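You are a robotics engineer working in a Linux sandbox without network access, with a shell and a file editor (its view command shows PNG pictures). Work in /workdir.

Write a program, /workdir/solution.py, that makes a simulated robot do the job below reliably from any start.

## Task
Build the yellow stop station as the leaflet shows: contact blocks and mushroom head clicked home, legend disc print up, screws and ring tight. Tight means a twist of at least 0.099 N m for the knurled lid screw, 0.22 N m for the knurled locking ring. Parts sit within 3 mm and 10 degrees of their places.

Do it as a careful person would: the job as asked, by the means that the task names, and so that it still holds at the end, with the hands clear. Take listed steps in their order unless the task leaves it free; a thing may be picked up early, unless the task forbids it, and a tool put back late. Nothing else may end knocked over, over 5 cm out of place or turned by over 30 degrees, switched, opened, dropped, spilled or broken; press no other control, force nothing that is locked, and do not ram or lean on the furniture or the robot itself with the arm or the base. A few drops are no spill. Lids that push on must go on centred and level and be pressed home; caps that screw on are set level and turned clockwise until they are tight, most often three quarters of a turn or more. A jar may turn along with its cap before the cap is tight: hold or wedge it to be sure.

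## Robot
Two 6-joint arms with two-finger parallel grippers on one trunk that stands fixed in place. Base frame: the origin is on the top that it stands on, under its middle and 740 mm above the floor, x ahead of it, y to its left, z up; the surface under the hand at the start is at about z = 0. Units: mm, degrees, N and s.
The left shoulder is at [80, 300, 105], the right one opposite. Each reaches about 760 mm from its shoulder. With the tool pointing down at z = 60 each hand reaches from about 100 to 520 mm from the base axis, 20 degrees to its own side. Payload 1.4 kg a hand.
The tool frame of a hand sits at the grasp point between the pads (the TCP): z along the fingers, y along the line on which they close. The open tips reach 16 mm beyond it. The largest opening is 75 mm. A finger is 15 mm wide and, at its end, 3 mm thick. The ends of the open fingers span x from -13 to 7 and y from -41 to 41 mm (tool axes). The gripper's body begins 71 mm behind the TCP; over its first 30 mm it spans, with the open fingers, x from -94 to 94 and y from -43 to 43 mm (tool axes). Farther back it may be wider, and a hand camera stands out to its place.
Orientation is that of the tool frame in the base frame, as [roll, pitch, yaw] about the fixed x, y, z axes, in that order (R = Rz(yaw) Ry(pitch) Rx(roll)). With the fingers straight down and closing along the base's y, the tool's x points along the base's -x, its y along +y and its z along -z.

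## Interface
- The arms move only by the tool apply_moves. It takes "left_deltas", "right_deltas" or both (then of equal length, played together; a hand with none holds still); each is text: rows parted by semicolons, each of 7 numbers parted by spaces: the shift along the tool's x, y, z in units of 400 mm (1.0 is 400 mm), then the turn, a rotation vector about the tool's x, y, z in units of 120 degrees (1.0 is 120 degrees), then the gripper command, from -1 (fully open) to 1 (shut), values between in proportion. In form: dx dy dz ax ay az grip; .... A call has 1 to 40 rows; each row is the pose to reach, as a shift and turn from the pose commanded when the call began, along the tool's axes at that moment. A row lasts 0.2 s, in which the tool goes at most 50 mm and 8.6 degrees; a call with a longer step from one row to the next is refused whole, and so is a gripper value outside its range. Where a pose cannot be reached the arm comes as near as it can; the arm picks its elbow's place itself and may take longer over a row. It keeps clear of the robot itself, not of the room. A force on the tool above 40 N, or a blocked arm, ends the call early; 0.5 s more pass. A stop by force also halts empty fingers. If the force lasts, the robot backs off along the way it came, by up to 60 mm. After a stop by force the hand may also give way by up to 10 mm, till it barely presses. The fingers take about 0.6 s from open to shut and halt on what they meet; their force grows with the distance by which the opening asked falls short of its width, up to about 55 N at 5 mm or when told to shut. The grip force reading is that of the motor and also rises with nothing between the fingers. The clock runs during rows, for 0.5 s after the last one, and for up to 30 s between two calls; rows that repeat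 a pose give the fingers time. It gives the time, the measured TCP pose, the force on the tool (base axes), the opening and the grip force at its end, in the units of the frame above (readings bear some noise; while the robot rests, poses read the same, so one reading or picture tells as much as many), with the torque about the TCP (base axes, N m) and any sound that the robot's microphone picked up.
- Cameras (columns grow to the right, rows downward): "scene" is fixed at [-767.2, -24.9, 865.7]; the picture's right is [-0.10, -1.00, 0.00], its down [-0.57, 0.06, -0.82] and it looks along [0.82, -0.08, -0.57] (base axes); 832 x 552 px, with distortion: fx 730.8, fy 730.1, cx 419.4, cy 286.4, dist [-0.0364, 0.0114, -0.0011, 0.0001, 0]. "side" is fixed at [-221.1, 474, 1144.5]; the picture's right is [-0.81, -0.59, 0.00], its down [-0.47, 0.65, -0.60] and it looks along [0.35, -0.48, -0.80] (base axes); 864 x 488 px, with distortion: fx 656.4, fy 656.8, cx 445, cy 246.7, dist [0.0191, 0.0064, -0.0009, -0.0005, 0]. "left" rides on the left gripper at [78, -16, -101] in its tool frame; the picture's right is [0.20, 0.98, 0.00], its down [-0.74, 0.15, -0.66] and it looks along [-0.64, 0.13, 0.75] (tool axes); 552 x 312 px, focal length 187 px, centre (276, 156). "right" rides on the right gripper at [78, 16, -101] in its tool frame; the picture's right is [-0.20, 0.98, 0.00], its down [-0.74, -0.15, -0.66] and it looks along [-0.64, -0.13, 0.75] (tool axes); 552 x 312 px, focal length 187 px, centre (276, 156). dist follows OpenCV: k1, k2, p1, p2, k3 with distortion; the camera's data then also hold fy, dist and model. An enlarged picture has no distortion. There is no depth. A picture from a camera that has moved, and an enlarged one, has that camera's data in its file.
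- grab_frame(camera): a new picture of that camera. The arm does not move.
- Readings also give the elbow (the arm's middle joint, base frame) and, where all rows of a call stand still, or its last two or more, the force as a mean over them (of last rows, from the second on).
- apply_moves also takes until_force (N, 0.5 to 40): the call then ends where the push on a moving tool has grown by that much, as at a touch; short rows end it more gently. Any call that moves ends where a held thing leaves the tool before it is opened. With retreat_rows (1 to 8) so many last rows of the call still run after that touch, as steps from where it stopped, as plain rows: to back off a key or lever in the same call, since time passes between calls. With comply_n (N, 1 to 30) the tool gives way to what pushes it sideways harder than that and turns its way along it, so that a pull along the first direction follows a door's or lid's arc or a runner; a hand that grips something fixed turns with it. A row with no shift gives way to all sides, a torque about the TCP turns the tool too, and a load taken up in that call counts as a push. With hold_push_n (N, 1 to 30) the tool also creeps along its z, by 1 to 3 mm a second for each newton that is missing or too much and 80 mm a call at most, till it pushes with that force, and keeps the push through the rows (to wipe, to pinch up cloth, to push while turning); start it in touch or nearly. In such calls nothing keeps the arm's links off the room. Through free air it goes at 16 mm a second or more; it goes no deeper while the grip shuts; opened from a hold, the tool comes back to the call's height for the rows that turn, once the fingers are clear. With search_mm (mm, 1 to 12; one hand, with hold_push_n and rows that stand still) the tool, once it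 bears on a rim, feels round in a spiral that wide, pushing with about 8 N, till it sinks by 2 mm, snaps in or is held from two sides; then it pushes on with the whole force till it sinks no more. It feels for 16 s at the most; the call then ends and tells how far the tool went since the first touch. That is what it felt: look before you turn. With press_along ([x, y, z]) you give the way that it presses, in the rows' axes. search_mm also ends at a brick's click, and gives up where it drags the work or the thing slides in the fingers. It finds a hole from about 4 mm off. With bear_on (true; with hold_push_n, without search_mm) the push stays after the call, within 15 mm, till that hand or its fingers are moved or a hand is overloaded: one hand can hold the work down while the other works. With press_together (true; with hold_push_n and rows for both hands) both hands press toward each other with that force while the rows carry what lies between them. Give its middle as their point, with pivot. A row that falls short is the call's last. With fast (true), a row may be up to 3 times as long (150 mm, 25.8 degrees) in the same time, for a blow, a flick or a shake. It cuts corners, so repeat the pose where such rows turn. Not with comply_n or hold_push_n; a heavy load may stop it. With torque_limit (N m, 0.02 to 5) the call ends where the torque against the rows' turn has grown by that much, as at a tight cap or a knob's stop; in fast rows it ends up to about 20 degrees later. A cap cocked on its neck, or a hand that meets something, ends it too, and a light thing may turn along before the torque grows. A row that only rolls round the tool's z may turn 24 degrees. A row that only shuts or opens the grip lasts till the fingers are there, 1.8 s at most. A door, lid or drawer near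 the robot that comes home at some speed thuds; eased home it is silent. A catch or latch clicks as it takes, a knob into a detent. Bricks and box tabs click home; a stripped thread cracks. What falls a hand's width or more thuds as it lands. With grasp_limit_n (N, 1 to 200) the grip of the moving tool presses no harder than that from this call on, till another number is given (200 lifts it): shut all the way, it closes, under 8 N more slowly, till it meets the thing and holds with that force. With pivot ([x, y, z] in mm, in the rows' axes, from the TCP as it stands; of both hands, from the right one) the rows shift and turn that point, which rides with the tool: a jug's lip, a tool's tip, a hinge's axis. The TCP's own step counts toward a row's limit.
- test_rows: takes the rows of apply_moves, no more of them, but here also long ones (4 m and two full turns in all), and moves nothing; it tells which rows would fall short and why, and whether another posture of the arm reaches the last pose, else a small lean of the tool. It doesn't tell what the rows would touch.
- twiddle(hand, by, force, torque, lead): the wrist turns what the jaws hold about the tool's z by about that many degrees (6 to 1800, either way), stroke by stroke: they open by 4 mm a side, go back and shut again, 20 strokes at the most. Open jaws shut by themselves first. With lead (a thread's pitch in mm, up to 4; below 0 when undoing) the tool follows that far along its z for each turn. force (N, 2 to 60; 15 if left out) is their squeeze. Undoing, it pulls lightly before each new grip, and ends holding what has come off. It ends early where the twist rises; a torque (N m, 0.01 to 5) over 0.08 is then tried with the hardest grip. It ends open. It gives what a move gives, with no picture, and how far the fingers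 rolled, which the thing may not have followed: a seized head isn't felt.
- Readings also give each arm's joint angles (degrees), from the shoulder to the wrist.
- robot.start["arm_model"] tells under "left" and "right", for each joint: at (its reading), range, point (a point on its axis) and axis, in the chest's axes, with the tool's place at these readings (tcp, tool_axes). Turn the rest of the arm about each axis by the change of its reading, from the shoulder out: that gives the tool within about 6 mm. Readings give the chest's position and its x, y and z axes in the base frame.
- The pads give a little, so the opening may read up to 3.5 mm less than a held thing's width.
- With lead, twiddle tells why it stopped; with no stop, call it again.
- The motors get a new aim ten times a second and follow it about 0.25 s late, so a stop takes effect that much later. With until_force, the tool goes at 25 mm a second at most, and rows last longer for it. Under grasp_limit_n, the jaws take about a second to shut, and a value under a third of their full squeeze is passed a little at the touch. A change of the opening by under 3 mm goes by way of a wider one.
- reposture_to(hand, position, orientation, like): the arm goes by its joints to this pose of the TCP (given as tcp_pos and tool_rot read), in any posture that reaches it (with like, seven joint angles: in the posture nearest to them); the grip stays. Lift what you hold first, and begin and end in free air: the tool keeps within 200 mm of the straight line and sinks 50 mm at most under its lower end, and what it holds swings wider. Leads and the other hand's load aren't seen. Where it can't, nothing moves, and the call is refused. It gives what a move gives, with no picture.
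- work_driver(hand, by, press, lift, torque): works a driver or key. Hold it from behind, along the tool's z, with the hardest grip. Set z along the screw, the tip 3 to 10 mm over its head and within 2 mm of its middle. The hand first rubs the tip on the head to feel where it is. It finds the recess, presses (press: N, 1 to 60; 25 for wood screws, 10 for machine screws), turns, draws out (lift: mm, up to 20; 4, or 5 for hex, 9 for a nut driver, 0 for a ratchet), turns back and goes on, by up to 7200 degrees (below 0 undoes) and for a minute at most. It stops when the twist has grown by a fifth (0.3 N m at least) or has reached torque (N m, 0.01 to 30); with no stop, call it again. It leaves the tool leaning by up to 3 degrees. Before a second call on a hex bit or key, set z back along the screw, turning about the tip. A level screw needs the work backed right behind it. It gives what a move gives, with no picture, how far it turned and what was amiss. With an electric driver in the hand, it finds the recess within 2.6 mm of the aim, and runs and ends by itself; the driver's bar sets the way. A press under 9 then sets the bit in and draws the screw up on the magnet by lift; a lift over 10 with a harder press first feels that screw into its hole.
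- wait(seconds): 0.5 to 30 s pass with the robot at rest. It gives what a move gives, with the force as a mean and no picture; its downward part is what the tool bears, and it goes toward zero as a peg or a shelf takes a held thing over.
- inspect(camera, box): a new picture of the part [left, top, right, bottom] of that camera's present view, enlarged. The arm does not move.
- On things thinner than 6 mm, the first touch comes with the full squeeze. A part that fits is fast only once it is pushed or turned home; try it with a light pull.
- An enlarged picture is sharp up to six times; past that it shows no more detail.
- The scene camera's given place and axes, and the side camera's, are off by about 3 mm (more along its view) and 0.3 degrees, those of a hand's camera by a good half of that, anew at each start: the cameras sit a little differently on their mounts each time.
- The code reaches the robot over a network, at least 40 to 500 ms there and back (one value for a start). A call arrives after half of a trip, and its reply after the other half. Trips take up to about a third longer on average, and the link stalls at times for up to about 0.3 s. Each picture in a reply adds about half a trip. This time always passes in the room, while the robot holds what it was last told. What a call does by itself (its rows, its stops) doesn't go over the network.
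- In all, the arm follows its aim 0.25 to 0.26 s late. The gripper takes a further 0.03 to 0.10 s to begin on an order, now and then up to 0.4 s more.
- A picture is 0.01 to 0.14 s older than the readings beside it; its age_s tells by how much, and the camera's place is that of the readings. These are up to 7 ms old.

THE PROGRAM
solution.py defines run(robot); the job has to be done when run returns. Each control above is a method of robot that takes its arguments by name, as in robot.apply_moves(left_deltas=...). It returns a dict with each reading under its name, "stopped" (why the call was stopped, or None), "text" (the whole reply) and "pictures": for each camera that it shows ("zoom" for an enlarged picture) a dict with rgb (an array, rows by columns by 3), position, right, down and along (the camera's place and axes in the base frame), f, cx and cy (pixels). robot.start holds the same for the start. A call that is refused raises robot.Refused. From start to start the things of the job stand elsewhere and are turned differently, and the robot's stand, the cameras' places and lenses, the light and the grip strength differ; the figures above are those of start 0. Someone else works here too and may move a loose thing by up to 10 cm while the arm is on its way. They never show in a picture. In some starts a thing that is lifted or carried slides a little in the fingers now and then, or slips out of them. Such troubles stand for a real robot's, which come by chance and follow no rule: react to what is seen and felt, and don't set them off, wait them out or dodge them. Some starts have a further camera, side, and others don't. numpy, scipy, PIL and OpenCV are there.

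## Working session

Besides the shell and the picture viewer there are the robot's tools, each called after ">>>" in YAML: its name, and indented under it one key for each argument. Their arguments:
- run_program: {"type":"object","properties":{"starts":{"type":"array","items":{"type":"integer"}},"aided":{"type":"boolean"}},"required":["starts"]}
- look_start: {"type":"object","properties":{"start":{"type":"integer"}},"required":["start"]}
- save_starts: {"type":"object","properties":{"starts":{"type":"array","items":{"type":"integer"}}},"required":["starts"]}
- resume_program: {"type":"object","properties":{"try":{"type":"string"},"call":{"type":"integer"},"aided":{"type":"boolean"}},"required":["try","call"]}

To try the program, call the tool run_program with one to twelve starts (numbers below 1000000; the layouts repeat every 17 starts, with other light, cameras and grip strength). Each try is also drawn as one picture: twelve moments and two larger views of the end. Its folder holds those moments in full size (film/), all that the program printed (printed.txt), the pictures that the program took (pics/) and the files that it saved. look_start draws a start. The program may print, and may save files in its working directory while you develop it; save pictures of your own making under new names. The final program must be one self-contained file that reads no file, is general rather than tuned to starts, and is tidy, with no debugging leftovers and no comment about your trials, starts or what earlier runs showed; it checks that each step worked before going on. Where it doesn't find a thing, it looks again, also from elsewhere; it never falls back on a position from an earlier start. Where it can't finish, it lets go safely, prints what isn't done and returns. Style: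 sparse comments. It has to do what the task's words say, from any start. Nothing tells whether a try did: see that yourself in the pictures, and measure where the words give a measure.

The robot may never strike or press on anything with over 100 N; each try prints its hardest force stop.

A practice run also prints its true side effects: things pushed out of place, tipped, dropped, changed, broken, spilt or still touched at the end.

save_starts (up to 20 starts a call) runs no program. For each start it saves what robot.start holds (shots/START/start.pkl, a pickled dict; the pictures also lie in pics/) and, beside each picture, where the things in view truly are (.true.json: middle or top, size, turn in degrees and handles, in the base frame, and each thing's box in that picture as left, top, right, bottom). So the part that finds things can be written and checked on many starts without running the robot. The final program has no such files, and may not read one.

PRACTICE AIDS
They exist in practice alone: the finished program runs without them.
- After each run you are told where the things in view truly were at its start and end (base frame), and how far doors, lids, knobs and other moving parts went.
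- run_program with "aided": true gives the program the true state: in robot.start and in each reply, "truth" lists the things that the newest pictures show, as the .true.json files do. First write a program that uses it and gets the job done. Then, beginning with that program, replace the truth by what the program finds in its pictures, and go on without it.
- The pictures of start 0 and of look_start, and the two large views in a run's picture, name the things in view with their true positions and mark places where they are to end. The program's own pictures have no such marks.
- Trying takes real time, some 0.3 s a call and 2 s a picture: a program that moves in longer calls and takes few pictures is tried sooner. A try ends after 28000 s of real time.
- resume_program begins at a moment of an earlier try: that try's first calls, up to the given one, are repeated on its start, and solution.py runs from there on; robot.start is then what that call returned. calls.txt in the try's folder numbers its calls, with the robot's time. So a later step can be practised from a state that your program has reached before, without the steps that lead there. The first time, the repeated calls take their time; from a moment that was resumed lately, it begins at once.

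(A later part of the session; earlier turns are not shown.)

```bash
cd /workdir && cat src/e_arm.py src/f_kinds.py
```

```text
# ---------------------------------------------------------------------------------------------- the arms

SLACK = np.array([0.33, 0.5, 0.62, 0.47, 0.48, 0.42])  # how far friction lets each joint lag its command
STIFFNESS = np.radians([80, 80, 80, 10, 10, 10])  # N m a degree
ROCK = SLACK * [1, 1, -1, 1, 1, 1]
DRIFT = np.diag(np.square([0.5, 0.5, 0.5, 0.15, 0.15, 0.15]))  # what the arm's model leaves unexplained
PLAY = np.square([[0.12]])


def eased(length):
    """Shares of a way, one a row, that start and end gently and never step more than 1 / length."""
    rows = int(np.ceil(length + 1.5 * np.sqrt(min(length, 4)) + 0.2))
    speed = np.minimum(np.minimum(np.arange(1, rows + 1), np.arange(rows, 0, -1)), 3.0)
    return np.cumsum(speed) / speed.sum()


class Arm(Camera):
    """An arm with its hand camera. Poses are true ones; joint angles are those that the motors read."""

    def __init__(self, world, side):
        super().__init__(world, side, (1.7, 1.7, 5, 0.2, 0.2, 0.2))
        self.offsets, self.stand = self.belief.add([1.5, 1.2, 1.5, 2.5, 2.5, 3.5]), self.belief.add([10, 8, 7])
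        self.sag, self.play, self.drift = self.belief.add([0.2]), self.belief.add([0.12]), self.belief.add(np.zeros(6))
        self.belief.fade(self.drift, 0, DRIFT)
        self.joints, self.grip, self.load, self.met = None, -1.0, None, False
        self.read(world.robot.start)
        self.command = forward(side, self.joints)
        self.bracket = inv(self.command) @ self.given

    def read(self, reply):
        self.reply = reply
        axes = Rotation.from_euler("xyz", reply[self.name + "_tool_rot"], degrees=True).as_matrix()
        joints = inverse(self.name, frame(axes, reply[self.name + "_tcp_pos"]))
        if self.joints is not None:
            self.belief.fade(self.drift, np.exp(-abs(joints - self.joints).sum() / 60 - 0.02), DRIFT)
            self.belief.fade(self.play, 0.3, PLAY)
        self.joints, self.gap = joints, reply[self.name + "_finger_gap"]

    def errors(self, q):
        x = self.belief.mean
        return x[self.offsets] + x[self.play] * np.eye(6)[0] + x[self.sag] * self.lever(q)

    @staticmethod
    def lever(q):
        return np.sin(np.radians(q[..., 1:2])) * 2 * np.eye(6)[1]

    def pose_at(self, q):
        x = self.belief.mean
        return shift(*x[self.stand]) @ forward(self.name, q + self.errors(q)) @ twist(x[self.drift])

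    def joints_for(self, pose):
        x = self.belief.mean
        q = inverse(self.name, shift(*-x[self.stand]) @ pose @ inv(twist(x[self.drift])))
        return q - self.errors(q)

    @property
    def pose(self):
        return self.pose_at(self.joints)

    @property
    def eye(self):
        return self.pose @ self.bracket @ twist(self.belief.mean[self.mount])

    def terms(self, pose, hand=None):
        if hand is self:
            return super().terms(pose)
        J = -jacobian(self.name, self.joints + self.errors(self.joints),
                      shift(*-self.belief.mean[self.stand]) @ pose)
        return super().terms(pose) + [
            (self.offsets, J), (self.play, J[:, :1]), (self.sag, J @ self.lever(self.joints)[:, None]),
            (self.stand, -np.eye(6, 3) @ pose[:3, :3].T), (self.drift, -adjoint(inv(pose) @ self.pose))]

    def shoot(self, low=0, high=1e4):
        view = super().shoot(low, high)
        self.joints = inverse(self.name, self.given @ inv(self.bracket))
        return view

    def find_fingers(self):
        """Measures how the camera sits on the hand."""
        model, terms = finger_model(self.gap), self.terms(self.pose, self)
        view = self.shoot_at(move(self.pose, [(6, s * self.gap / 2, z) for s in (1, -1) for z in (12, -25)]), 12)
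        fit = Fit(view, model, inv(self.eye) @ self.pose, self.belief.predict(terms))
        debug_fit(self, view, None, fit, fit.support > 0.7)  #dbg
        if fit.support > 0.7:
            self.belief.update(terms, fit)
        return fit.support > 0.7

    def send(self, path, **options):
        """Commands joint angles, one set a row. Tells whether all rows were played."""
        for k in range(0, len(path), 40):
            poses = forward(self.name, np.array(path[k:k + 40]))
            rows = [np.r_[untwist(inv(self.command) @ M) / np.repeat([400, 120], 3), self.grip] for M in poses]
            text = ";".join(" ".join(f"{v:.6f}" for v in row) for row in rows)
            self.read(self.world.robot.apply_moves(**{self.name + "_deltas": text}, **options))
            self.command = poses[-1]
            if self.reply["stopped"] or "out of reach" in self.reply["text"]:
                debug_stop(self)  #dbg
                self.command = forward(self.name, self.joints)
                return False
        return True

    @property
    def commanded(self):
        return inverse(self.name, self.command)

    def rows_along(self, path, speed=1.0):
        """Rows along densely spaced joint angles, each joint commanded ahead by its friction."""
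        poses = forward(self.name, path)
        steps = np.maximum(norm(np.diff(poses[:, :3, 3], axis=0), axis=1) / 38,
                           norm(np.diff(poses[:, :3, :3], axis=0), axis=(1, 2)) / 0.15)
        way = np.r_[0, np.cumsum(np.maximum(steps, abs(np.diff(path, axis=0)).max(1) / 9) / speed + 1e-9)]
        rows = np.stack([np.interp(eased(way[-1]) * way[-1], way, angles) for angles in path.T], 1)
        return rows + SLACK * np.tanh(np.diff(rows, axis=0, prepend=path[:1]) / 0.05)

    def learn(self, goal):
        """Puts half of what a free move has missed down to sag, which later commands then make up for."""
        self.command = forward(self.name, self.commanded + 0.5 * np.clip(self.joints - goal, -2 * SLACK, 2 * SLACK))

    def line(self, start, end):
        path = self.joints_for(np.array([blend(start, end, share) for share in np.linspace(0, 1, 12)]))
        if np.isnan(path).any():
            raise Trouble("a pose is out of reach")
        return np.clip(path, LOWEST + 0.8, HIGHEST - 0.8)

    def glide(self, *poses, speed=0.4):
        """Moves the tool along straight lines through the poses."""
        lines = [self.line(a, b) for a, b in zip((self.pose,) + poses, poses)]
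        if self.send(np.concatenate([self.rows_along(line, speed) for line in lines])):
            self.learn(lines[-1][-1])

    def settle(self, pose, rows=12):
        """Rocks the joints about a nearby pose, less and less, so that friction leaves them in its middle."""
        goal = np.clip(self.joints_for(pose), LOWEST + 1, HIGHEST - 1)
        swing = np.linspace(1.7, 0.7, rows) * (-1)**np.arange(rows)
        if self.send(goal + np.r_[swing, 0][:, None] * ROCK):
            self.learn(goal)

    def travel(self, goal, gap=None):
        """Goes round whatever is in the way to a pose or to joint angles, with the fingers at a gap."""
        goal = self.joints_for(goal) if np.ndim(goal) == 2 else goal
        if np.isnan(goal).any():
            raise Trouble("a pose is out of reach")
        load = move(self.load.local, self.load.kind.balls) if self.load else ()
        path = Space(self.world, self).route(np.clip(goal, LOWEST + 1, HIGHEST - 1), self.gap, load)
        if not self.send(self.rows_along(path, 0.7 if self.load else 1.0)):
            raise Trouble("the arm was stopped on its way")
        self.learn(path[-1])
        if gap is not None:
            self.open(gap)

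    def sink(self, pose, speed=12.0):
        """Moves slowly to a pose with rocking joints, so that what the hand holds can find its own way."""
        path, rows = self.line(self.pose, pose), 4 + int(norm((pose - self.pose)[:3, 3]) / (0.2 * speed))
        shares = np.minimum(np.arange(1, rows + 1) / (rows - 3), 1)
        path = np.stack([np.interp(shares, np.linspace(0, 1, len(path)), angles) for angles in path.T], 1)
        path += 0.5 * SLACK * np.tanh((path[-1] - path[0]) / 0.3)
        return self.send(np.r_[path + 0.9 * (-1)**np.arange(rows)[:, None] * ROCK, path[-1:]])

    def press(self, point, force):
        """Presses straight down on a point that the tool already bears on, then lets up."""
        J = jacobian(self.name, self.joints + self.errors(self.joints), shift(*point - self.belief.mean[self.stand]))
        start, lead = self.commanded, -force / 1000 * np.degrees(J[2]) / STIFFNESS
        lead += SLACK * np.tanh(lead)
        shares = np.r_[np.linspace(0.12, 1, 8), 1, 1][:, None]
        self.send(np.clip(start + shares * (self.joints + lead - start), LOWEST, HIGHEST))
        heard = self.reply["text"]
        log("  press", force, "F", self.reply.get(self.name + "_mean force"), "z %.1f" % self.pose[2, 3], sounds(self.reply))  #dbg
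        self.send(np.linspace(self.commanded, self.joints + 0.15 * lead, 4)[1:])
        return heard

    def open(self, gap):
        grip = float(np.clip(1 - gap / 37.5, -1, 1))
        if grip != self.grip:
            self.grip = grip
            self.send([self.commanded])

    def shut(self, force=200):
        self.grip = 1.0
        self.send([self.commanded], grasp_limit_n=force)
# ---------------------------------------------------------------------------------------------- kinds of things

TIP = 14.1  # how far the fingertips reach beyond the tool point
Body = collections.namedtuple("Body", "pose half corner ball")
Grasp = collections.namedtuple("Grasp", "pose width cost skew")  # skew: how far the closing jaws can turn the part
LEAFLET_BOARD = shift(y=-96) @ turn("x", -30)
ROUGH = 4.0  # the cost of a grasp that only serves to fetch or turn a part


def slab(x0, x1, y0, y1, z0, z1, corner=0.0, at=np.eye(4)):
    low, high = np.array([x0, y0, z0]), np.array([x1, y1, z1])
    return Body(at @ shift(*(low + high) / 2), (high - low) / 2, corner, 0)


def post(radius, z0, z1, at=np.eye(4)):
    return slab(-radius, radius, -radius, radius, z0, z1, radius, at)


def carried(bodies, pose):
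    return [body._replace(pose=pose @ body.pose) for body in bodies]


def pinch(height, azimuth, lean):
    """A tool pose with the pads over the origin and their lowest corner at a height."""
    drop = 3 * np.cos(np.radians(lean)) + 6 * abs(np.sin(np.radians(lean)))
    return shift(z=height + drop) @ turn("z", azimuth) @ turn("y", 180 - lean) @ shift(z=3 - TIP)


def pinches(width, height, azimuths=(0,), rest=np.eye(4), cost=0.0, skew=0):
    return [Grasp(inv(rest) @ pinch(height, azimuth, lean), width, cost, skew)
            for azimuth in azimuths for lean in (-35, -25, -12, 0, 12, 22, 32, 40, 46, 50)]


class Kind:
    """fold: in how many turns about z it looks the same. rests: the ways in which it can lie on the table."""

    def __init__(self, name, solids, bodies, fold=1, grasps=(), rests=(np.eye(4),)):
        self.name, self.model, self.bodies, self.grasps, self.rests = name, Model(solids), bodies, grasps, rests
        self.turns, self.round = turn("z", np.arange(fold) * 360 / fold), fold > 2
        balls = []
        for pose, half, corner, _ in bodies if grasps else []:
            grid = np.array(list(itertools.product(*(np.linspace(-h, h, 2 + int(h / 8)) for h in half))))
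            grid[:, :2] *= np.minimum(1, (corner or 1e3) / (norm(grid[:, :2], axis=1, keepdims=True) + 1e-9))
            balls += list(move(pose, grid))
        self.balls = np.array(balls)


def block_kind(colour):
    flat = shift(-20, 0, 5.8) @ turn("y", 90)
    grasps = pinches(33.6, 28) + pinches(33.6, 31, cost=0.4) + pinches(11.6, 24, (90,), cost=ROUGH, skew=15)
    grasps += pinches(33.6, 2, (0, 180), flat, ROUGH)
    return Kind(colour + " block", block_solids(colour), [slab(-6, 6, -17, 17, 0, 40), slab(-3, 3, -4, 4, 40, 43.5)],
                2, grasps, (np.eye(4), flat))


def grommet_kind():
    flat = shift(-9.6, 0, 7.55) @ turn("y", 90)
    grasps = pinches(21, 10, skew=15) + pinches(15, 4, (90,), cost=ROUGH, skew=15)
    grasps += pinches(21, 2, (0, 180), flat, ROUGH, 15)
    return Kind("grommet", grommet_solids(), [slab(-7.5, 7.5, -10.5, 10.5, 0, 19)], 2, grasps, (np.eye(4), flat))


def screw_kind():
    flat = shift(-6.8, 0, 7.7) @ turn("y", 90)
    grasps = pinches(15.4, 2, (0, 180), flat, skew=60) + pinches(3.4, 2, (0, 180), shift(33) @ flat, ROUGH + 2, 60)
    return Kind("screw", screw_solids(), [post(7.7, 0, 13.7), post(1.7, -33.6, 0)], 24, grasps, (flat,))


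def base_kind():
    half = [slab(-37, 37, 33.2, 36, 10, 42), slab(34.2, 37, -36, 36, 10, 42)]
    half += [post(5.3, 10, 47.5, shift(28, y)) for y in (27, -27)]
    return Kind("base", base_solids(), [slab(-70, 70, -60, 60, 0, 10)] + half + carried(half, turn("z", 180)), 2)


def leaflet_kind():
    bodies = [slab(-213, 213, -3, back, -100, up, at=LEAFLET_BOARD) for back, up in ((8, 306), (85, 250), (170, 175))]
    return Kind("leaflet", [box(-210, 210, 0, 3, 0, 303, "white").moved(LEAFLET_BOARD)], bodies)


RED_BLOCK, GREEN_BLOCK, GROMMET, SCREW = block_kind("red"), block_kind("green"), grommet_kind(), screw_kind()
BASE, LEAFLET = base_kind(), leaflet_kind()
LID = Kind("lid", lid_solids(), [slab(-37, 37, -36, 36, 0, 34), post(10.3, 34, 48.3), post(5, 48.3, 59.5)], 2,
           pinches(20.6, 36.5, range(0, 180, 15)))
DISC = Kind("legend disc", disc_solids(), [post(28.3, 0, 2)], 24, pinches(56.6, -3.5), (shift(z=30),))
RING = Kind("ring", ring_solids(), [post(15.7, 0, 10)], 24, pinches(31.3, 2.5))
HEAD = Kind("mushroom head", head_solids(), [post(11.2, 0, 10.2), post(19.1, 10.2, 21.5)], 24, pinches(38.2, 8))
HOLDER = Kind("holder", holder_solids(), [slab(-80, 80, -20, 20, 0, 18), post(16, 18, 35, shift(45))])
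```

```bash
cd /workdir && cat src/g_planning.py src/h_search.py
```

```text
# ---------------------------------------------------------------------------------------------- planning

# Balls that cover an arm: the link that carries each, its place there and its radius.
ARM_BALLS = np.array([
    (0, 0, 0, -60, 42), (1, 0, 0, 0, 50), (1, 0, 0, 90, 40), (1, 0, 0, 180, 40), (2, 0, 0, 0, 52), (2, 45, 0, 55, 50),
    (2, 120, 0, 60, 36), (2, 180, 0, 60, 36), (3, 0, 0, 0, 44), (4, 0, 0, 0, 42), (4, 0, 0, 55, 42),
    (6, -44, 0, -120, 41), (6, 84, 16, -107, 22), (6, 25, 8, -107, 14), (6, 55, 12, -107, 14)]
    + [(6, x, y, -80, 23) for x in (-76, -44, -12) for y in (-30, 0, 30)])
FINGER_BALLS = np.array([(x, r + inner, z, r) for z, front, back, count, inner, r in (
    (12.6, 4.7, -4.7, 3, 0, 1.5), (6, 4.3, -9.5, 3, 0, 2), (-2, 3.6, -15.5, 3, 0, 2.6), (-12, 2.8, -23.5, 4, 0.5, 3.6),
    (-25, 0, -35, 3, 0.5, 6.5), (-42, -3, -50, 3, 0.5, 11), (-58, -7, -65, 3, 0.5, 14))
    for x in np.linspace(front, back, count)])
MAST = [post(60, 0, 50), post(48, 50, 110), post(32, 0, 520, shift(z=90) @ turn("y", -21))]
HOME, TUCKED = np.array([0.0, -15, 100, 68, 90, 0]), np.array([0.0, -27, 119, 66, 90, 0])
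FAR = 20.0


def arm_balls(arm, q, gap, load=()):
    """Centres and radii of the balls that cover an arm in some postures, and the points that it carries."""
    frames = shift(*arm.belief.mean[arm.stand]) @ links(arm.name, q + arm.errors(q))
    places = np.c_[ARM_BALLS[:, 1:4] * [1, 1 if arm.name == "right" else -1, 1], np.ones(len(ARM_BALLS))]
    centres = [np.einsum("nsij,sj->nsi", frames[:, ARM_BALLS[:, 0], :3], places)]
    finger = FINGER_BALLS[:, :3] + np.reshape(gap, (-1, 1, 1)) * [0, 0.5, 0]
    centres += [move(frames[:, 6], points) for points in (finger, finger * [1, -1, 1], np.reshape(load, (-1, 3)))]
    return np.concatenate(centres, 1), np.r_[ARM_BALLS[:, 4], np.tile(FINGER_BALLS[:, 3], 2), np.ones(len(load))]


class Space:
    """The room that one arm has to move in."""

    def __init__(self, world, arm, without=()):
        self.arm, other = arm, world.other(arm)
        centres, radii = arm_balls(other, other.joints[None], other.gap)
        bodies = MAST + [Body(shift(*c), np.zeros(3), 0, r + 10) for c, r in zip(centres[0], radii) if r > 4]
        for thing in world.known():
            if thing.hand is not arm and thing not in without:
                bodies += carried(thing.bodies, thing.pose)
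        poses, self.half, self.corner, self.ball = (np.array(column) for column in zip(*bodies))
        self.centres, self.axes = poses[:, :3, 3], poses[:, :3, :3]

    def distance(self, centres, radii):
        """From each ball to the nearest body, up to FAR."""
        bound = norm(self.half, axis=1) + self.ball + FAR
        squares = (centres**2).sum(1)[:, None] - 2 * centres @ self.centres.T + (self.centres**2).sum(1)
        i, j = np.nonzero(squares < (bound + radii[:, None])**2)
        d = abs(np.einsum("ni,nij->nj", centres[i] - self.centres[j], self.axes[j])) - self.half[j]
        flat = d[:, :2] + self.corner[j, None]
        d = np.c_[norm(np.maximum(flat, 0), axis=1) + np.minimum(flat.max(1), 0) - self.corner[j], d[:, 2]]
        gaps = np.full(len(centres), FAR)
        np.minimum.at(gaps, i, norm(np.maximum(d, 0), axis=1) + np.minimum(d.max(1), 0) - self.ball[j] - radii[i])
        return gaps

    def clearance(self, q, gap, load=()):
        gap, gaps = np.broadcast_to(gap, len(q)), [np.zeros(0)]
        for k in range(0, len(q), 100):
            centres, radii = arm_balls(self.arm, q[k:k + 100], gap[k:k + 100], load)
            own = norm(centres[:, 11:, None] - centres[:, None, :4], axis=3) - radii[11:, None] - radii[:4]
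            centres, radii = centres[:, 2:], radii[2:]
            room = self.distance(centres.reshape(-1, 3), np.tile(radii, len(centres))).reshape(len(centres), -1)
            gaps.append(np.minimum(np.minimum(room, centres[..., 2] - radii).min(1), own.min((1, 2))))
        return np.concatenate(gaps)

    def strain(self, ways, gap):
        """How awkward each way is; a way is a few tool poses, the first one at the work. inf if it can't be gone."""
        q = self.arm.joints_for(ways)
        margin = np.minimum(q - np.maximum(LOWEST, [-180, -180, 20, -180, 0, -180]), HIGHEST - q).min((0, 2))
        cost, k = np.full(len(margin), np.inf), np.flatnonzero(margin > 2)
        gap, clear = np.broadcast_to(gap, len(margin)), np.full(len(margin), FAR)
        for step in q:
            clear[k] = np.minimum(clear[k], self.clearance(step[k], gap[k]))
            k = k[clear[k] > 0.7]
        cost[k] = 4 * np.exp(-margin[k] / 5) + 3 * np.exp(-clear[k] / 1.5) + ((q[0, k, 4:] - [90, 0])**2) @ [2e-4, 3e-5]
        return cost

    def route(self, goal, gap, load=()):
        """Densely spaced joint angles from where the arm is to the goal."""
        start, rng = self.arm.joints, np.random.default_rng(0)
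        ends = self.clearance(np.array([start, goal]), gap, load)
        lifts = [[q + share * (HOME - q) * [0, 1, 1, 1, 1, 0] for share in (0, 0.15, 0.3, 0.6, 1)] for q in (start, goal)]
        detours = [(a, b) for a in lifts[0] for b in lifts[1]]
        detours.sort(key=lambda via: abs(np.diff([start, *via, goal], axis=0))[:, :4].sum())
        for _ in range(150):
            scatter = rng.normal(size=(2, 6)) * [15, 15, 15, 20, 15, 25] * rng.random()
            detours.append(np.clip([lift[rng.integers(5)] for lift in lifts] + scatter, LOWEST + 20, HIGHEST - 3))
        best, best_path = -np.inf, None
        for via in detours:
            corners = np.array([start, *via, goal])
            path = np.concatenate([np.linspace(a, b, 1 + int(abs((b - a) * [1, 1, 1, 1, 0.6, 0.3]).max() / 1.2), False)
                                   for a, b in zip(corners, corners[1:])] + [[goal]])
            tips = forward(self.arm.name, path)[:, :3, 3]
            wanted = np.minimum(ends[:, None] - 1 + 0.12 * norm(tips - tips[[0, -1], None], axis=2), 14).min(0)
            spare = (self.clearance(path, gap, load) - wanted).min()
            if spare > best:
                best, best_path = spare, path
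            if spare >= 0:
                break
        if best < -4 or ends[1] < -2:
            raise Trouble("there is no free way for the arm")
        return best_path


def approach(poses, rise=12.0, back=30.0):
    return np.stack([poses, shift(z=rise / 2) @ poses, shift(z=rise) @ poses, shift(z=rise) @ poses @ shift(z=-back)])


def leaning(poses):
    return np.degrees(np.arctan2(-poses[..., 2, 0], -poses[..., 2, 2]))


def skewed(tools, degrees, up):
    """Tool poses turned about the vertical through the pads, and raised."""
    pads = (tools @ shift(z=TIP - 3))[..., :3, 3].T
    return shift(z=up) @ shift(*pads) @ turn("z", degrees) @ shift(*-pads) @ tools


def opening(grasp, skew=0):
    return min(grasp.width + 10 + abs(skew) / 4, 75)


Place = collections.namedtuple("Place", "pose release entry clear lean force")
MAKESHIFTS = [(skew, up) for skew in range(-60, 61, 5) for up in (0, 1.5, 3)]


def grasp_costs(space, kind, poses, place=None, makeshift=None):
    """For each pose of a part, each of its grasps and each of its like turns, the cost of holding it so."""
    skew, up = makeshift or (0, 0)
    tools = poses[:, None, None] @ kind.turns @ np.array([g.pose for g in kind.grasps])[:, None]
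    cost = 12 * abs(tools[..., 2, 1]) + [[g.cost / 2 + abs(skew) / 6 + up if g.skew >= abs(skew) else np.inf]
                                         for g in kind.grasps]
    gaps = np.zeros(cost.shape) + [[g.width + 5 if place else opening(g, skew)] for g in kind.grasps]
    usable = (abs(tools[..., 2, 1]) < (0.55 if makeshift else 0.1)) & (tools[..., 2, 2] < -0.5)
    usable &= cost < (ROUGH / 2 if place else np.inf)
    if place:
        cost += np.square((leaning(tools) - place.lean) / 20)
        ways = approach(shift(z=place.release) @ tools[usable], place.clear - place.release, 0)
    else:
        cost += np.square((leaning(tools) - 10) / 50)
        ways = approach(skewed(tools[usable], skew, up))
    cost[usable] += space.strain(ways, gaps[usable])
    return np.where(usable, cost, np.inf)


def free_spots(world, thing, count=6):
    """Places on the table, well apart, where a part can be set down."""
    hull = ConvexHull(world.ground).equations
    grid = np.stack(np.meshgrid(np.arange(60, 520, 12.0), np.arange(-500, 500, 12.0), [14.0]), -1).reshape(-1, 3)
    grid = grid[(grid[:, :2] @ hull[:, :2].T + hull[:, 2]).max(1) < -15]
    size = norm(move(thing.kind.rests[0], thing.kind.balls)[:, :2], axis=1).max()
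    space = Space(world, world.arms[0], [thing])
    room = space.distance(grid, np.full(len(grid), size + 15)) + 15
    reach = np.array([norm((grid - SHOULDER[arm.name])[:, :2], axis=1) for arm in world.arms])
    merit = np.where(room > 6, room - abs(reach - 270).min(0) / 8, -np.inf)
    spots = []
    for bonus in [-reach.max(0) / 3] + [0] * (count - 1):
        if merit.max() > -np.inf:
            spots.append(grid[(merit + bonus).argmax(), :2])
            merit[norm(grid[:, :2] - spots[-1], axis=1) < 90] = -np.inf
    return spots


def next_move(world, thing, places):
    """The first move on the cheapest way to one of the places: arm, grasp, skew, and a place or a pose on the table."""
    kind, spaces, station = thing.kind, [Space(world, arm, [thing]) for arm in world.arms], world.station.pose
    for variants in ([None], MAKESHIFTS):
        picks = np.array([[grasp_costs(space, kind, thing.pose[None], None, v)[0] for space in spaces] for v in variants])
        if picks.min() < 6:
            break
    ends = np.array([[grasp_costs(space, kind, (station @ place.pose)[None], place)[0].min(1)
                      + norm(station[:3, 3] - SHOULDER[space.arm.name]) / 100 for space in spaces] for place in places])
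    total, targets = picks.min((0, 3)) + ends, list(places)
    if total.min() > ends.min() + 7:
        poses = np.array([shift(*spot) @ turn("z", yaw) @ rest for spot in free_spots(world, thing) for rest in kind.rests
                          for yaw in np.arange(0, 360 / len(kind.turns) if rest[2, 2] > 0.9 else 360, 22.5)])
        holds = np.stack([grasp_costs(space, kind, poses).min(2) for space in spaces], 1)
        hops = (holds[:, None] + holds).min((2, 3)) + norm(poses[:, None, :2, 3] - poses[:, :2, 3], axis=2) / 300
        rest = (holds + ends.min(0)).min((1, 2))
        for _ in range(2):
            rest = np.minimum(rest, (hops + rest + 5).min(1))
        rest += norm(poses[:, :2, 3] - thing.pose[:2, 3], axis=1) / 300
        total, targets = np.r_[total, picks.min((0, 3)) + holds + rest[:, None, None] + 5], targets + list(poses)
    if total.min() == np.inf:
        raise Trouble(f"no grasp brings the {kind.name} to its place")
    target, arm, index = np.unravel_index(total.argmin(), total.shape)
    variant, like = np.unravel_index(picks[:, arm, index].argmin(), picks[:, arm, index].shape)
    grasp = kind.grasps[index]._replace(pose=kind.turns[like] @ kind.grasps[index].pose)
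    log("  plan", kind.name, world.arms[arm].name, "total %.1f" % total.min(), "direct" if target < len(places) else targets[target][:3, 3], "lean %.0f" % leaning(thing.pose @ grasp.pose), "w", grasp.width, grasp.cost, variants[variant], "tilt %.2f" % (thing.pose @ grasp.pose)[2, 1])  #dbg
    return world.arms[arm], grasp, variants[variant] or (0, 0), targets[target]
# ---------------------------------------------------------------------------------------------- finding things

# For each kind: the colour class that gives it away, the materials that show it, and that patch's height and radius.
SIGNS = {BASE: ("dark", ["black"], 30, 36), LID: ("yellow", ["yellow"], 25, 36), DISC: ("yellow", ["lemon"], 31, 25),
         HEAD: ("red", ["red"], 17, 17), RED_BLOCK: ("red", ["red"], 22, 14), GREEN_BLOCK: ("green", ["green"], 22, 14),
         SCREW: ("yellow", ["brass"], 8, 8), HOLDER: ("drab", ["grey"], 14, 24), GROMMET: ("drab", ["rubber"], 10, 9),
         RING: ("grey", ["steel"], 10, 15)}
LEAFLET_PRINT = [(153, 0, 235), (-48, 0, 143), (-149, 0, 138), (56, 0, 111), (-100, 0, 61), (102, 0, 48)]  # yellow
CELL = 3.0
CELLS = np.stack(np.meshgrid(np.arange(-120, 780, CELL), np.arange(-750, 750, CELL)), -1)


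def table_tone(view, eye):
    """The features of the table, which is the bluest large surface."""
    f = view.sample_at(move(inv(eye), np.insert(CELLS[50:-50:3, 40:-60:3], 2, 0, -1)), view.features, np.nan)
    f = f[~np.isnan(f[..., 0])]
    f = f[f[:, 0] > np.percentile(f[:, 0], 30)]
    warmth = f[:, 1] + f[:, 2]
    return np.median(f[warmth < np.percentile(warmth, 15) + 0.1], 0)


def colour_classes(view, tone):
    light, a, b = np.moveaxis(view.features - tone, -1, 0)
    plain, grey = (abs(a - 0.1) < 0.35) & (abs(b - 0.15) < 0.45), 1.9 * a + 2.7 * b
    light = light - np.percentile(np.r_[light[plain & (grey < 0.3) & (light > -0.7)], 0], 60)
    grey, dim = np.clip(grey / 0.5 - 0.3, 0, 1), np.clip(-light / 0.5 - 0.3, 0, 1)
    maps = dict(red=(a > 0.7) & (a > 0.95 * b), yellow=(b > 0.65) & (a < 0.95 * b) & (a > -0.3), green=a < -0.45,
                dark=plain * np.clip(-light / 0.4 - 1.4, 0, 1), drab=plain * np.maximum(dim, 0.7 * grey),
                grey=plain * grey * (light > -0.6), table=plain * (grey < 0.7) * (dim < 0.7))
    return {name: image.astype(np.float32) for name, image in maps.items()}


def leaflet_pose(cameras):
    """Searches the pose in which the leaflet's print and its lower edge match what the cameras show."""
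    spots = move(LEAFLET_BOARD, LEAFLET_PRINT)
    sheet = move(LEAFLET_BOARD, [(x, 0, z) for x in (-200, -20, 200) for z in (12, 90, 190)])
    front = np.array([(x, -112, 0) for x in (-205, -100, 0, 100, 205)])
    sights = []
    for camera in cameras:
        view = camera.shoot()
        maps = colour_classes(view, table_tone(view, camera.eye))
        sights.append((view, inv(camera.eye), np.dstack([maps["yellow"], maps["table"]])))

    def match(x, y, yaw, blur):
        poses, scores = shift(x, y) @ turn("z", yaw), []
        for view, seen, maps in sights:
            maps = cv2.GaussianBlur(maps, (0, 0), blur)
            on, beside, ahead = (view.sample_at(move(seen @ poses, p), maps, 0) for p in (spots, sheet, front))
            scores.append(np.sqrt(on[..., 0]).mean(1) - beside.sum(2).mean(1) / 2 + ahead[..., 1].mean(1) / 3)
        return np.array(scores)

    guesses = np.array([(r * np.cos(a), r * np.sin(a), np.degrees(a) - 90 + turned) for r in range(360, 800, 20)
                        for a in np.arange(-0.9, 0.9, 20 / r) for turned in range(-70, 71, 7)])
    for step, blur in ((8, 7), (3, 4), (1, 2.5)):
        best = guesses[(np.maximum(match(*guesses.T, blur), 0)**2).sum(0).argmax()]
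        guesses = best + np.array(list(itertools.product(range(-3, 4), repeat=3))) * [step, step, step / 3]
    log("  leaflet", best, match(*best[:, None], 2.5).ravel())  #dbg
    return shift(*best[:2]) @ turn("z", best[2]) if match(*best[:, None], 2.5).max() > 0.75 else None


def likely_spots(view, eye, maps, kind):
    """Places on the table with a patch of the kind's colour and size, the likeliest first."""
    colour, _, height, radius = SIGNS[kind]
    points = np.insert(CELLS, 2, height, -1)
    patch, table = (view.sample_at(move(inv(eye), points), maps[name], 0) for name in (colour, "table"))
    inner, outer = (cv2.GaussianBlur(patch, (0, 0), k * radius / CELL) for k in (0.6, 1.5))
    score = (inner - outer) * np.clip(cv2.GaussianBlur(table, (0, 0), 2 * radius / CELL) * 4 - 0.8, 0, 1)
    size = int(2 * radius / CELL) | 1
    peaks = (score > (0.04 if kind is RING else 0.12)) & (score == cv2.dilate(score, np.ones((size, size))))
    return points[peaks][np.argsort(-score[peaks])]


def silhouette(kind, pixels, size, band):
    """A template that weighs the patch of the kind's colour against a band round it."""
    image = np.zeros(size, np.uint8)
    for solid, corners in zip(kind.model.solids, np.split(pixels, kind.model.firsts)):
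        if solid.weight > 0:
            cv2.fillConvexPoly(image, cv2.convexHull(np.int32(corners * 8)), 1 + (solid.material in SIGNS[kind][1]), shift=3)
    patch = np.float32(image == 2)
    rim = cv2.dilate(patch, np.ones((2 * band + 1,) * 2)) * (image == 0)
    return patch / (patch.sum() + 1) - rim / (rim.sum() + 1)


def identify(view, eye, maps, kind, spot, others):
    """The pose near a spot in which a kind of thing explains the view best, and a score of 0 to 1."""
    colour, _, height, radius = SIGNS[kind]
    seen, hunches = inv(eye), []
    scale = view.focal / move(seen, [spot])[0, 2]
    shrink = min(1.0, (0.7 if radius > 20 else 1.4) / scale)
    reach = int(scale * shrink * (20 + (2.2 if kind is HOLDER else 0.5) * radius))
    half = int(scale * shrink * 1.5 * (norm(kind.model.points - kind.model.middle, axis=1).max() + 5))
    centre = view.project(move(seen, [spot]))[0]
    image = cv2.warpAffine(cv2.GaussianBlur(maps[colour], (0, 0), 0.4 / shrink),
                           np.c_[shrink * np.eye(2), half + reach - shrink * centre], (2 * (half + reach),) * 2)
    for number, rest in enumerate(kind.rests):
        found = []
        for yaw in np.arange(0, 360 / len(kind.turns) if rest[2, 2] ** 2 > 0.9 else 360, 15):
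            pose = shift(*spot[:2]) @ turn("z", yaw) @ rest
            pixels = (view.project(move(seen @ pose, kind.model.points)) - centre) * shrink + half
            template = silhouette(kind, pixels, (2 * half, 2 * half), max(2, int(4 * scale * shrink)))
            _, score, _, corner = cv2.minMaxLoc(cv2.matchTemplate(image, template, cv2.TM_CCORR))
            way = eye[:3, :3] @ view.rays([centre + (np.array(corner) - reach) / shrink])[0]
            place = eye[:3, 3] + way * (spot[2] - eye[2, 3]) / way[2]
            found.append((score, shift(*place - spot) @ pose, 0.06 * (number > 0)))
        scores = np.array([score for score, _, _ in found])
        hunches += [found[k] for k in np.flatnonzero((scores >= np.roll(scores, 1)) & (scores >= np.roll(scores, -1)))]
    best, best_pose = 0.0, None
    for score, pose, handicap in sorted(hunches, key=lambda hunch: hunch[2] - hunch[0])[:4]:
        if score > 0.2:
            fit = Fit(view, kind.model, seen @ pose, spread(pose, 3, 0.3, 0.3, 8), others, start=seen @ pose)
            debug_hunch(view, kind, score, fit, eye)  #dbg
            merit = (2 * fit.support + min(score / (0.5 if colour in ("drab", "grey") else 0.8), 1)) / 3 - handicap
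            if merit > best and fit.support > 0.55:
                best, best_pose = merit, eye @ fit.pose
    return best_pose, best


def recognise(camera, kind, spot):
    """Takes a close picture of a spot. If a thing of that kind is there, it is measured and returned."""
    view = camera.shoot_at([spot], 25 + norm(kind.model.points - kind.model.middle, axis=1).max())
    things = [t for t in camera.world.things if t.kind is kind and not t.hand]
    near = [t for t in things if t.anchor is not None and norm((t.middle - spot)[:2]) < 3 * camera.doubt(t) + 25]
    maps, others = colour_classes(view, camera.tone), camera.around(*near)
    pose, merit = identify(view, camera.eye, maps, kind, spot, others)
    debug_recognise(camera, view, kind, spot, others, pose, merit)  #dbg
    rivals = [other for other in (HEAD, RED_BLOCK) if other is not kind and SIGNS[kind][0] == "red"]
    if merit < 0.72 or any(identify(view, camera.eye, maps, other, spot, others)[1] > merit for other in rivals):
        return None
    middle = move(pose, [kind.model.middle])[0]
    near = [t for t in near if norm((t.middle - middle)[:2]) < 3 * camera.doubt(t) + 12]
    for thing in sorted(near, key=lambda t: norm(t.middle - middle)) + [t for t in things if t.anchor is None]:
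        if thing.anchor is not None:
            pose = max(pose @ kind.turns, key=lambda M: np.trace(inv(M) @ thing.pose))
        if thing.anchor is None or norm(untwist(inv(pose) @ thing.pose)[3:]) > 25:
            pose = levelled(kind, pose)
            thing.put(pose, spread(pose, 40, 0.2, 0.1, 20))
        if camera.measure(view, thing, start=pose):
            return thing
        thing.anchor = None
        return None


def levelled(kind, pose):
    """The nearest pose in which a kind of thing rests on the table."""
    rest = max(kind.rests, key=lambda rest: max(((pose @ kind.turns)[:, 2, :3]) @ rest[2, :3]))
    pose = max(pose @ kind.turns, key=lambda M: M[2, :3] @ rest[2, :3]) @ inv(rest)
    return shift(*pose[:2, 3]) @ turn("z", np.degrees(np.arctan2(pose[1, 0], pose[0, 0]))) @ rest


def scan(camera):
    """Forgets the things that the camera shows to be gone, and looks for those that are missing."""
    world, view = camera.world, camera.shoot()
    camera.tone = table_tone(view, camera.eye)
    maps = colour_classes(view, camera.tone)
    for thing in world.known():
        if thing.kind in SIGNS and thing.kind is not RING and not thing.hand:
            points = thing.middle + (3 * camera.doubt(thing) + 3) * (np.indices((5, 5, 5)).reshape(3, 1, -1).T / 2 - 1)
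            if view.sample_at(move(inv(camera.eye), points), maps["table"], 0).min() > 0.9:
                log("  GONE", thing.kind.name, thing.middle, camera.name)  #dbg
                thing.anchor = None
    for kind in SIGNS:
        things, tries = [t for t in world.things if t.kind is kind and not t.hand], 3
        for spot in likely_spots(view, camera.eye, maps, kind):
            if tries == 0 or all(t.anchor is not None and camera.doubt(t) < 2.5 for t in things):
                break
            way = (spot - camera.eye[:3, 3]) @ camera.eye[:3, :3]
            covers = [model.cast(pose, way[None])[1][0] >= 0 for model, pose in camera.around(
                *(t for t in world.known() if t.kind in SIGNS and camera.doubt(t) >= 2.5))]
            if not any(covers) and recognise(camera, kind, spot) is None:
                tries -= 1
```

```bash
cd /workdir && cat src/i_survey.py src/j_job.py src/z_debug.py
```

```text
# ---------------------------------------------------------------------------------------------- looking round

PARTS = [BASE, LID, DISC, HEAD, RED_BLOCK, RED_BLOCK, GREEN_BLOCK, SCREW, SCREW, GROMMET, GROMMET, RING, HOLDER]
LOOKOUTS = np.array([(0, -15, 100, 85, 90, 0), (0, 8, 78, 80, 90, 0), (0, 25, 55, 75, 90, 0), (0, -5, 98, 87, 90, 100),
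                     (0, -5, 98, 87, 90, -100)], float)
SWING = np.eye(6)[0]


class World:
    def __init__(self, robot):
        self.robot, self.belief = robot, Belief()
        self.arms = [Arm(self, side) for side in ("right", "left")]
        self.fixed = [Camera(self, name) for name in ("scene", "side") if name in robot.start["pictures"]]
        self.things = [Thing(self.belief, kind) for kind in PARTS + [LEAFLET]]
        self.station, self.leaflet = self.things[0], self.things[-1]
        self.ground = [SHOULDER[arm.name][:2] for arm in self.arms] + [np.zeros(2)]
        self.visited = [arm_balls(arm, arm.joints[None], arm.gap) for arm in self.arms]

    def known(self):
        return [thing for thing in self.things if thing.anchor is not None]

    def other(self, arm):
        return self.arms[arm is self.arms[0]]


def find_leaflet(world, cameras):
    """Places the leaflet, and a wall behind it that keeps the arms from going further than where they began."""
    pose = leaflet_pose(cameras)
    if pose is not None:
        back = max([85] + [(move(inv(pose), balls[0])[:, 1] + radii).max() + 3 for balls, radii in world.visited])
        world.leaflet.put(pose, np.eye(6))
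        world.leaflet.bodies = LEAFLET.bodies + [slab(-900, 900, back, 500, 0, 900)]
    return pose is not None


def park(arm, swings=range(30, -31, -6)):
    """Tucks an arm in, then swings it as far aside as there is room."""
    goals = TUCKED + np.outer(np.r_[arm.joints[0], np.multiply(swings, np.sign(SHOULDER[arm.name][1]))], SWING)
    room = Space(arm.world, arm).clearance(goals, arm.gap)
    for goal in [goals[0]] * int(room[0] > 10) + [goals[1 + room[1:].argmax()]]:
        if abs(arm.joints - goal).max() > 7:
            arm.travel(goal)


def sight(arm, q, points):
    """How well the hand camera would show each point from each posture, from 0 to 1."""
    tools = np.array([arm.pose_at(joints) for joints in q])
    X = move(inv(tools @ arm.bracket), points)
    u, v = np.moveaxis(arm.whole.project(X) / arm.whole.size * 2 - 1, -1, 0)
    return (abs(u) < 0.85) * (v > -0.85) * (v < np.where(abs(u) < 0.5, -0.15, 0.5)) * np.exp(-norm(X, axis=2) / 350)


def lookouts(world, points, count):
    """Moves the hands to one posture after another that shows most of the points not seen yet, and yields them."""
    wanted = np.ones(len(points))
    postures = np.array([q + swing * SWING for q in LOOKOUTS for swing in range(-90, 91, 15)])
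    for _ in range(count):
        gains = np.array([sight(arm, postures, points) * (1 if arm.met else 0.5) for arm in world.arms])
        gains *= np.array([Space(world, arm).clearance(postures, 75) > 18 for arm in world.arms])[..., None]
        gains *= (forward("right", postures)[:, 2, 3] > 105)[:, None]
        side, k = np.unravel_index((gains @ wanted).argmax(), gains.shape[:2])
        wanted *= 1 - np.minimum(2.2 * gains[side, k], 0.9)
        world.arms[side].travel(postures[k], 75)
        yield world.arms[side]


def search(world, things, near=None):
    """Looks from one place after another until the things are found."""
    points = np.insert(CELLS[::12, ::12].reshape(-1, 2), 2, 10, 1)
    reach = np.min([norm(points - SHOULDER[arm.name], axis=1) for arm in world.arms], 0)
    points = points[(reach < 700) & (points[:, 0] > -20) & (norm(points - world.station.middle, axis=1) < 480
                                                           if world.station.anchor is not None else True)]
    if world.leaflet.anchor is not None:
        points = points[move(inv(world.leaflet.pose), points)[:, 1] < 60]
    nearby = [] if near is None else lookouts(world, near + np.indices((5, 5, 1)).reshape(3, -1).T * 40.0 - [80, 80, 0], 2)
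    for cameras in itertools.chain(([arm] for arm in nearby), [world.fixed],
                                   ([arm] + world.fixed[:k % 3] for k, arm in enumerate(lookouts(world, points, 9)))):
        for camera in cameras:
            if any(thing.anchor is None for thing in things):
                scan(camera)
        if all(thing.anchor is not None for thing in things):
            return True
    return False


def meet(world, arm, thing):
    """Learns an arm's errors by looking at a thing from several sides."""
    for gap in (75, 40):
        arm.open(gap)
        arm.find_fingers()
    out = thing.middle - SHOULDER[arm.name]
    for yaw, height in ((0, 130), (60, 100), (-60, 100), (0, 80)):
        poses = np.array([shift(*thing.middle[:2], height + thing.model.points[:, 2].max() / 2)
                          @ turn("z", np.degrees(np.arctan2(out[1], out[0]))) @ turn("y", 180 - lean)
                          @ turn("z", -yaw) for lean in (15, 30, 45, 60)])
        q = arm.joints_for(poses)
        q = q[((q > LOWEST + 2) & (q < HIGHEST - 2)).all(1)]
        q = q[Space(world, arm).clearance(q, arm.gap) > 15]
        if len(q):
            arm.travel(q[0])
            scan(arm)
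            if thing.anchor is None:
                raise Trouble(f"the {thing.kind.name} is not where it was")
            arm.look(thing, border=25)
    arm.met = True


def survey(world):
    if not find_leaflet(world, world.fixed):
        for arm in world.arms:
            park(arm, [-15])
        if not find_leaflet(world, world.fixed + world.arms):
            raise Trouble("the leaflet is not to be seen")
    for camera in world.fixed:
        scan(camera)
    for arm in world.arms:
        park(arm)
    if not search(world, [world.station]):
        raise Trouble("the base is not to be seen")
    arm = min(world.arms, key=lambda arm: norm(world.station.middle - SHOULDER[arm.name]))
    meet(world, arm, world.station)
    find_leaflet(world, world.fixed + list(lookouts(world, move(world.leaflet.pose @ LEAFLET_BOARD, LEAFLET_PRINT), 1)))
    search(world, world.things)
    world.ground += [thing.pose[:2, 3] for thing in world.known()]
# ---------------------------------------------------------------------------------------------- the job

SLOTS = [Place(shift(x, 0, 13.9), 0, 6.1, 50, 12, 14) for x in (-17, 0, 17)]
NOTCHES = [Place(shift(x, 0, 23.4), 11.5, 18.6, 37, 12, 10) for x in (-35.6, 35.6)]
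LID_PLACE = Place(shift(z=43), 0, 5, 22, 12, 15)
HOLES = [Place(shift(s * 28, s * 27, 77), 14, 33.6, 42, 20, 0) for s in (1, -1)]
DISC_PLACE = Place(shift(z=77), 7.5, 14.3, 33, 12, 0)
RING_PLACE = Place(shift(z=79), 2, 12.3, 31, 5, 0)
HEAD_PLACE = Place(shift(z=91), 0, 11.5, 19, 12, 20)


def take(arm, thing, tool):
    """Notes that the shut fingers have drawn the part between them."""
    seen = inv(arm.pose) @ thing.pose @ tool
    local = shift(z=TIP - 3) @ twist(untwist(shift(z=3 - TIP) @ seen @ shift(z=TIP - 3)) * [1, 0, 1, 0, 1, 0])
    A = adjoint(tool @ shift(z=TIP - 3))
    thing.put(local @ shift(z=3 - TIP) @ inv(tool), A @ np.diag(np.square([0.7, 0.3, 0.7, 0.7, 2, 1.0])) @ A.T, arm)
    arm.load = thing


def pick(world, arm, thing, grasp, makeshift):
    def goal(stage=0):
        return approach(skewed(thing.pose @ grasp.pose, *makeshift))[stage]

    park(world.other(arm))
    arm.travel(goal(3), opening(grasp, makeshift[0]))
    if not arm.look(thing, border=20):
        raise Trouble(f"the {thing.kind.name} is not where it was")
    arm.glide(goal(2))
    for _ in range(3):
        arm.settle(goal(2), 8)
        if not arm.look(thing):
            raise Trouble(f"the {thing.kind.name} is not where it was")
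        if norm((arm.pose - goal(2))[:2, 3]) < 1.0:
            break
    arm.sink(goal())
    for _ in range(3):
        log("  at grasp", (arm.pose - goal())[:3, 3])  #dbg
        if norm((arm.pose - goal())[:3, 3] * [0.5, 0.5, 1]) < 1.3:
            break
        arm.settle(goal(), 6)
    arm.shut()
    log("  shut", arm.gap, grasp.width, arm.reply[arm.name + "_grasp_force"])  #dbg
    take(arm, thing, grasp.pose)
    arm.glide(*approach(arm.pose)[2:])
    if not arm.look(thing):
        raise Trouble(f"the {thing.kind.name} is not in the hand")


def let_go(arm, gap):
    thing, pose = arm.load, arm.load.pose
    arm.open(gap)
    thing.put(pose, spread(pose, 1, 1, 1, 2))
    arm.load = None


def set_down(world, arm, thing, pose):
    def goal(stage=0):
        return approach(pose @ inv(thing.local))[stage]

    pose = min(pose @ thing.kind.turns, key=lambda M: Space(world, arm).strain(approach(M @ inv(thing.local))[:, None], arm.gap + 10)[0])
    arm.travel(goal(3))
    arm.look(thing)
    arm.glide(goal(2))
    arm.sink(goal())
    let_go(arm, arm.gap + 12)
    flat = thing.pose.copy()
    flat[2, 3] = pose[2, 3]
    flat = shift(*flat[:3, 3] - pose[:3, 3]) @ pose
    thing.put(flat, spread(flat, 2, 0.2, 0.1, 3))
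    arm.glide(*approach(arm.pose)[2:])
    arm.look(thing, border=20)


def offer(world, arm, thing, place):
    """Brings the held part in line with its place, just above where it enters. Gives the tool pose for any height."""
    def goal(height):
        return world.station.pose @ shift(z=height) @ place.pose @ like @ inv(thing.local)

    tools = world.station.pose @ shift(z=place.release) @ place.pose @ thing.kind.turns @ inv(thing.local)
    cost = Space(world, arm).strain(approach(tools, place.clear - place.release, 0), arm.gap + 5)
    if cost.min() == np.inf:
        raise Trouble(f"the {thing.kind.name} can't be put in as it is held")
    like = thing.kind.turns[cost.argmin()]
    arm.travel(goal(place.clear + 3))
    arm.settle(goal(place.clear + 3), 6)
    if not arm.look(world.station, thing, border=12):
        raise Trouble("the station is not seen")
    arm.glide(goal(place.clear), goal(place.entry + 5), speed=0.2)
    for _ in range(8):
        arm.settle(goal(place.entry + 4))
        thing.loosen(np.diag(np.square([0.05, 0.05, 0.05, 0.1, 0.1, 0.1])))
        if not arm.look(world.station, thing):
            raise Trouble("the station is not seen")
        miss = untwist(inv(world.station.pose @ place.pose @ like) @ thing.pose @ shift(z=thing.model.points[:, 2].min()))
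        log("  miss", miss)  #dbg
        if norm(miss[:2]) < 0.6 and abs(miss[3:]).max() < 1.2:
            break
    return goal


def seat_of(world, thing, place):
    return untwist(inv(world.station.pose @ place.pose) @ thing.pose @ min(thing.kind.turns, key=lambda M: -np.trace(inv(world.station.pose @ place.pose) @ thing.pose @ M)))


def fetch(world, thing, places):
    """Picks a part up so that it can go into one of the places, by way of the table if need be."""
    for _ in range(5):
        arm, grasp, makeshift, target = next_move(world, thing, places)
        pick(world, arm, thing, grasp, makeshift)
        if isinstance(target, Place):
            return arm, target
        set_down(world, arm, thing, target)
    raise Trouble(f"the {thing.kind.name} can't be grasped as it has to be")


def join(world, thing, place):
    station, solids = world.station, world.station.model.solids
    if thing.kind is LID:
        solids = [solids[0], box(-37, 37, -36, 36, 10, 43, "black", weight=0)]
        station.loosen(spread(station.pose, 0.5, 1, 0.5, 0.5))
    station.model = Model(solids + [solid.moved(place.pose) for solid in thing.model.solids])
    station.bodies = station.bodies + carried(thing.bodies, place.pose)
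    station.loosen(spread(station.pose, 0.3, 0, 0, 0.3))
    world.things.remove(thing)


def sweep(world, arm, axis, height, gap):
    """The widest clockwise turn that a hand can make about an upright axis, as azimuths."""
    azimuths = np.arange(180, -180, -3.0)
    tools = np.array([axis @ pinch(height, azimuth, 0) for azimuth in azimuths])
    free = Space(world, arm).strain(np.stack([tools, shift(z=8) @ tools]), gap) < 4
    order = np.roll(np.arange(len(free)), -free.argmin())
    runs = [list(run) for ok, run in itertools.groupby(order, free.__getitem__) if ok]
    return np.unwrap(azimuths[max(runs, key=len)], period=360) if runs else []
import pickle, time, os
from PIL import Image
np.set_printoptions(precision=2, suppress=True, linewidth=220)
DBG = dict(n=0, log=None, save=True)
def log(*a):
    if DBG['log'] is None: DBG['log'] = open('log.txt', 'w', buffering=1)
    print(*a, file=DBG['log'])
def overlay(view, fit):
    im = (255 * (view.rgb / 255.)**0.7).astype(np.uint8); o = fit.outline
    if len(o.points):
        ok = (o.strength * np.exp(-0.5 * (o.misses(fit.pose) / 1.5)**4)).max(1) if hasattr(o, 'found') else np.zeros(len(o.points))
        for (x, y), s in zip(np.round(o.pixels(fit.pose)).astype(int), ok):
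            if 0 <= y < im.shape[0] and 0 <= x < im.shape[1]: im[y, x] = (0, 255, 0) if s > 0.4 else (255, 0, 255)
    return im
def debug_fit(cam, view, thing, fit, good, loose=False):
    DBG['n'] += 1; name = thing.kind.name if thing else 'fingers'
    log('  fit%03d' % DBG['n'], cam.name, name + ('(held)' if thing and thing.hand else ''), ('ok' if good else 'BAD')+' LOOSE'*int(loose), 's=%.2f z=%.1f len=%d' % (fit.support, fit.surprise, fit.length), untwist(inv(fit.guess) @ fit.pose))
    if DBG['save']:
        os.makedirs('fits', exist_ok=True); im = overlay(view, fit)
        cv2.putText(im, '%d %s %.2f' % (DBG['n'], name, fit.support), (3, 14), 0, 0.5, (255, 0, 0), 1)
        Image.fromarray(im).save('fits/%03d.jpg' % DBG['n'], quality=92, subsampling=0)
def debug_stop(arm):
    log('  STOP', arm.name, arm.reply['clock'], arm.reply['stopped'], [l for l in arm.reply['text'].split('\n') if 'reach' in l], arm.reply[arm.name + '_contact_force'])
def sounds(r):
    return [l for l in r['text'].split('\n') if not l.startswith(('left', 'right', 'clock', 'chest'))]
import sys, types
class Counting:
    def __init__(s, robot): s.r = robot; s.n = 0; s.start = robot.start; s.Refused = robot.Refused
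    def __getattr__(s, k):
        f = getattr(s.r, k)
        def g(**a):
            s.n += 1; s.last = f(**a); return s.last
        return g
class _P(pickle.Pickler):
    def persistent_id(s, o):
        if isinstance(o, Counting): return ('robot',)
        if isinstance(o, (Kind, Place, type, types.FunctionType)):
            for k, v in globals().items():
                if v is o and (k.isupper() or getattr(v, '__module__', 0) == Kind.__module__): return ('g', k)
                if isinstance(v, list) and k.isupper():
                    for i, u in enumerate(v):
                        if u is o: return ('l', k, i)
def checkpoint(w, name, *extra):
    n = w.robot.n
    with open('ck_%d.pkl' % n, 'wb') as f: _P(f).dump((w, n, extra))
    log('CHECKPOINT', n, name, 't=%.0f' % w.robot.last['clock'] if 'clock' in w.robot.last else '')
def restore(robot):
    class U(pickle.Unpickler):
        def persistent_load(s, p): return robot if p[0] == 'robot' else globals()[p[1]] if p[0] == 'g' else globals()[p[1]][p[2]]
    w, robot.n, extra = U(open(open('/workdir/dev/resume.txt').read().strip(), 'rb')).load()
    return (w,) + extra
def debug_hunch(view, kind, score, fit, eye):
    P = eye @ fit.pose
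    if DBG.get('hunch'): log('      hunch', kind.name, P[:3, 3], 'up %.1f yaw %.0f' % (P[2, 2], np.degrees(np.arctan2(P[1, 1], P[0, 1])) - 90), 'tpl %.2f sup %.2f' % (score, fit.support))
def debug_recognise(cam, view, kind, spot, others, pose, merit):
    log('    rec', cam.name, kind.name, spot, 'merit %.2f' % merit, '' if pose is None else pose[:3, 3])
    if DBG.get('rec'):
        os.makedirs('rec', exist_ok=True); DBG['r'] = DBG.get('r', 0) + 1
        pic = dict(rgb=view.rgb, f=view.focal, cx=view.centre[0] + .5, cy=view.centre[1] + .5)
        pickle.dump((cam.name, pic, cam.eye, cam.tone, kind.name, spot, [([(s.points, s.material, s.weight, s.crease) for s in m.solids], p) for m, p in others[-2:]], merit), open('rec/%03d.pkl' % DBG['r'], 'wb'))
```

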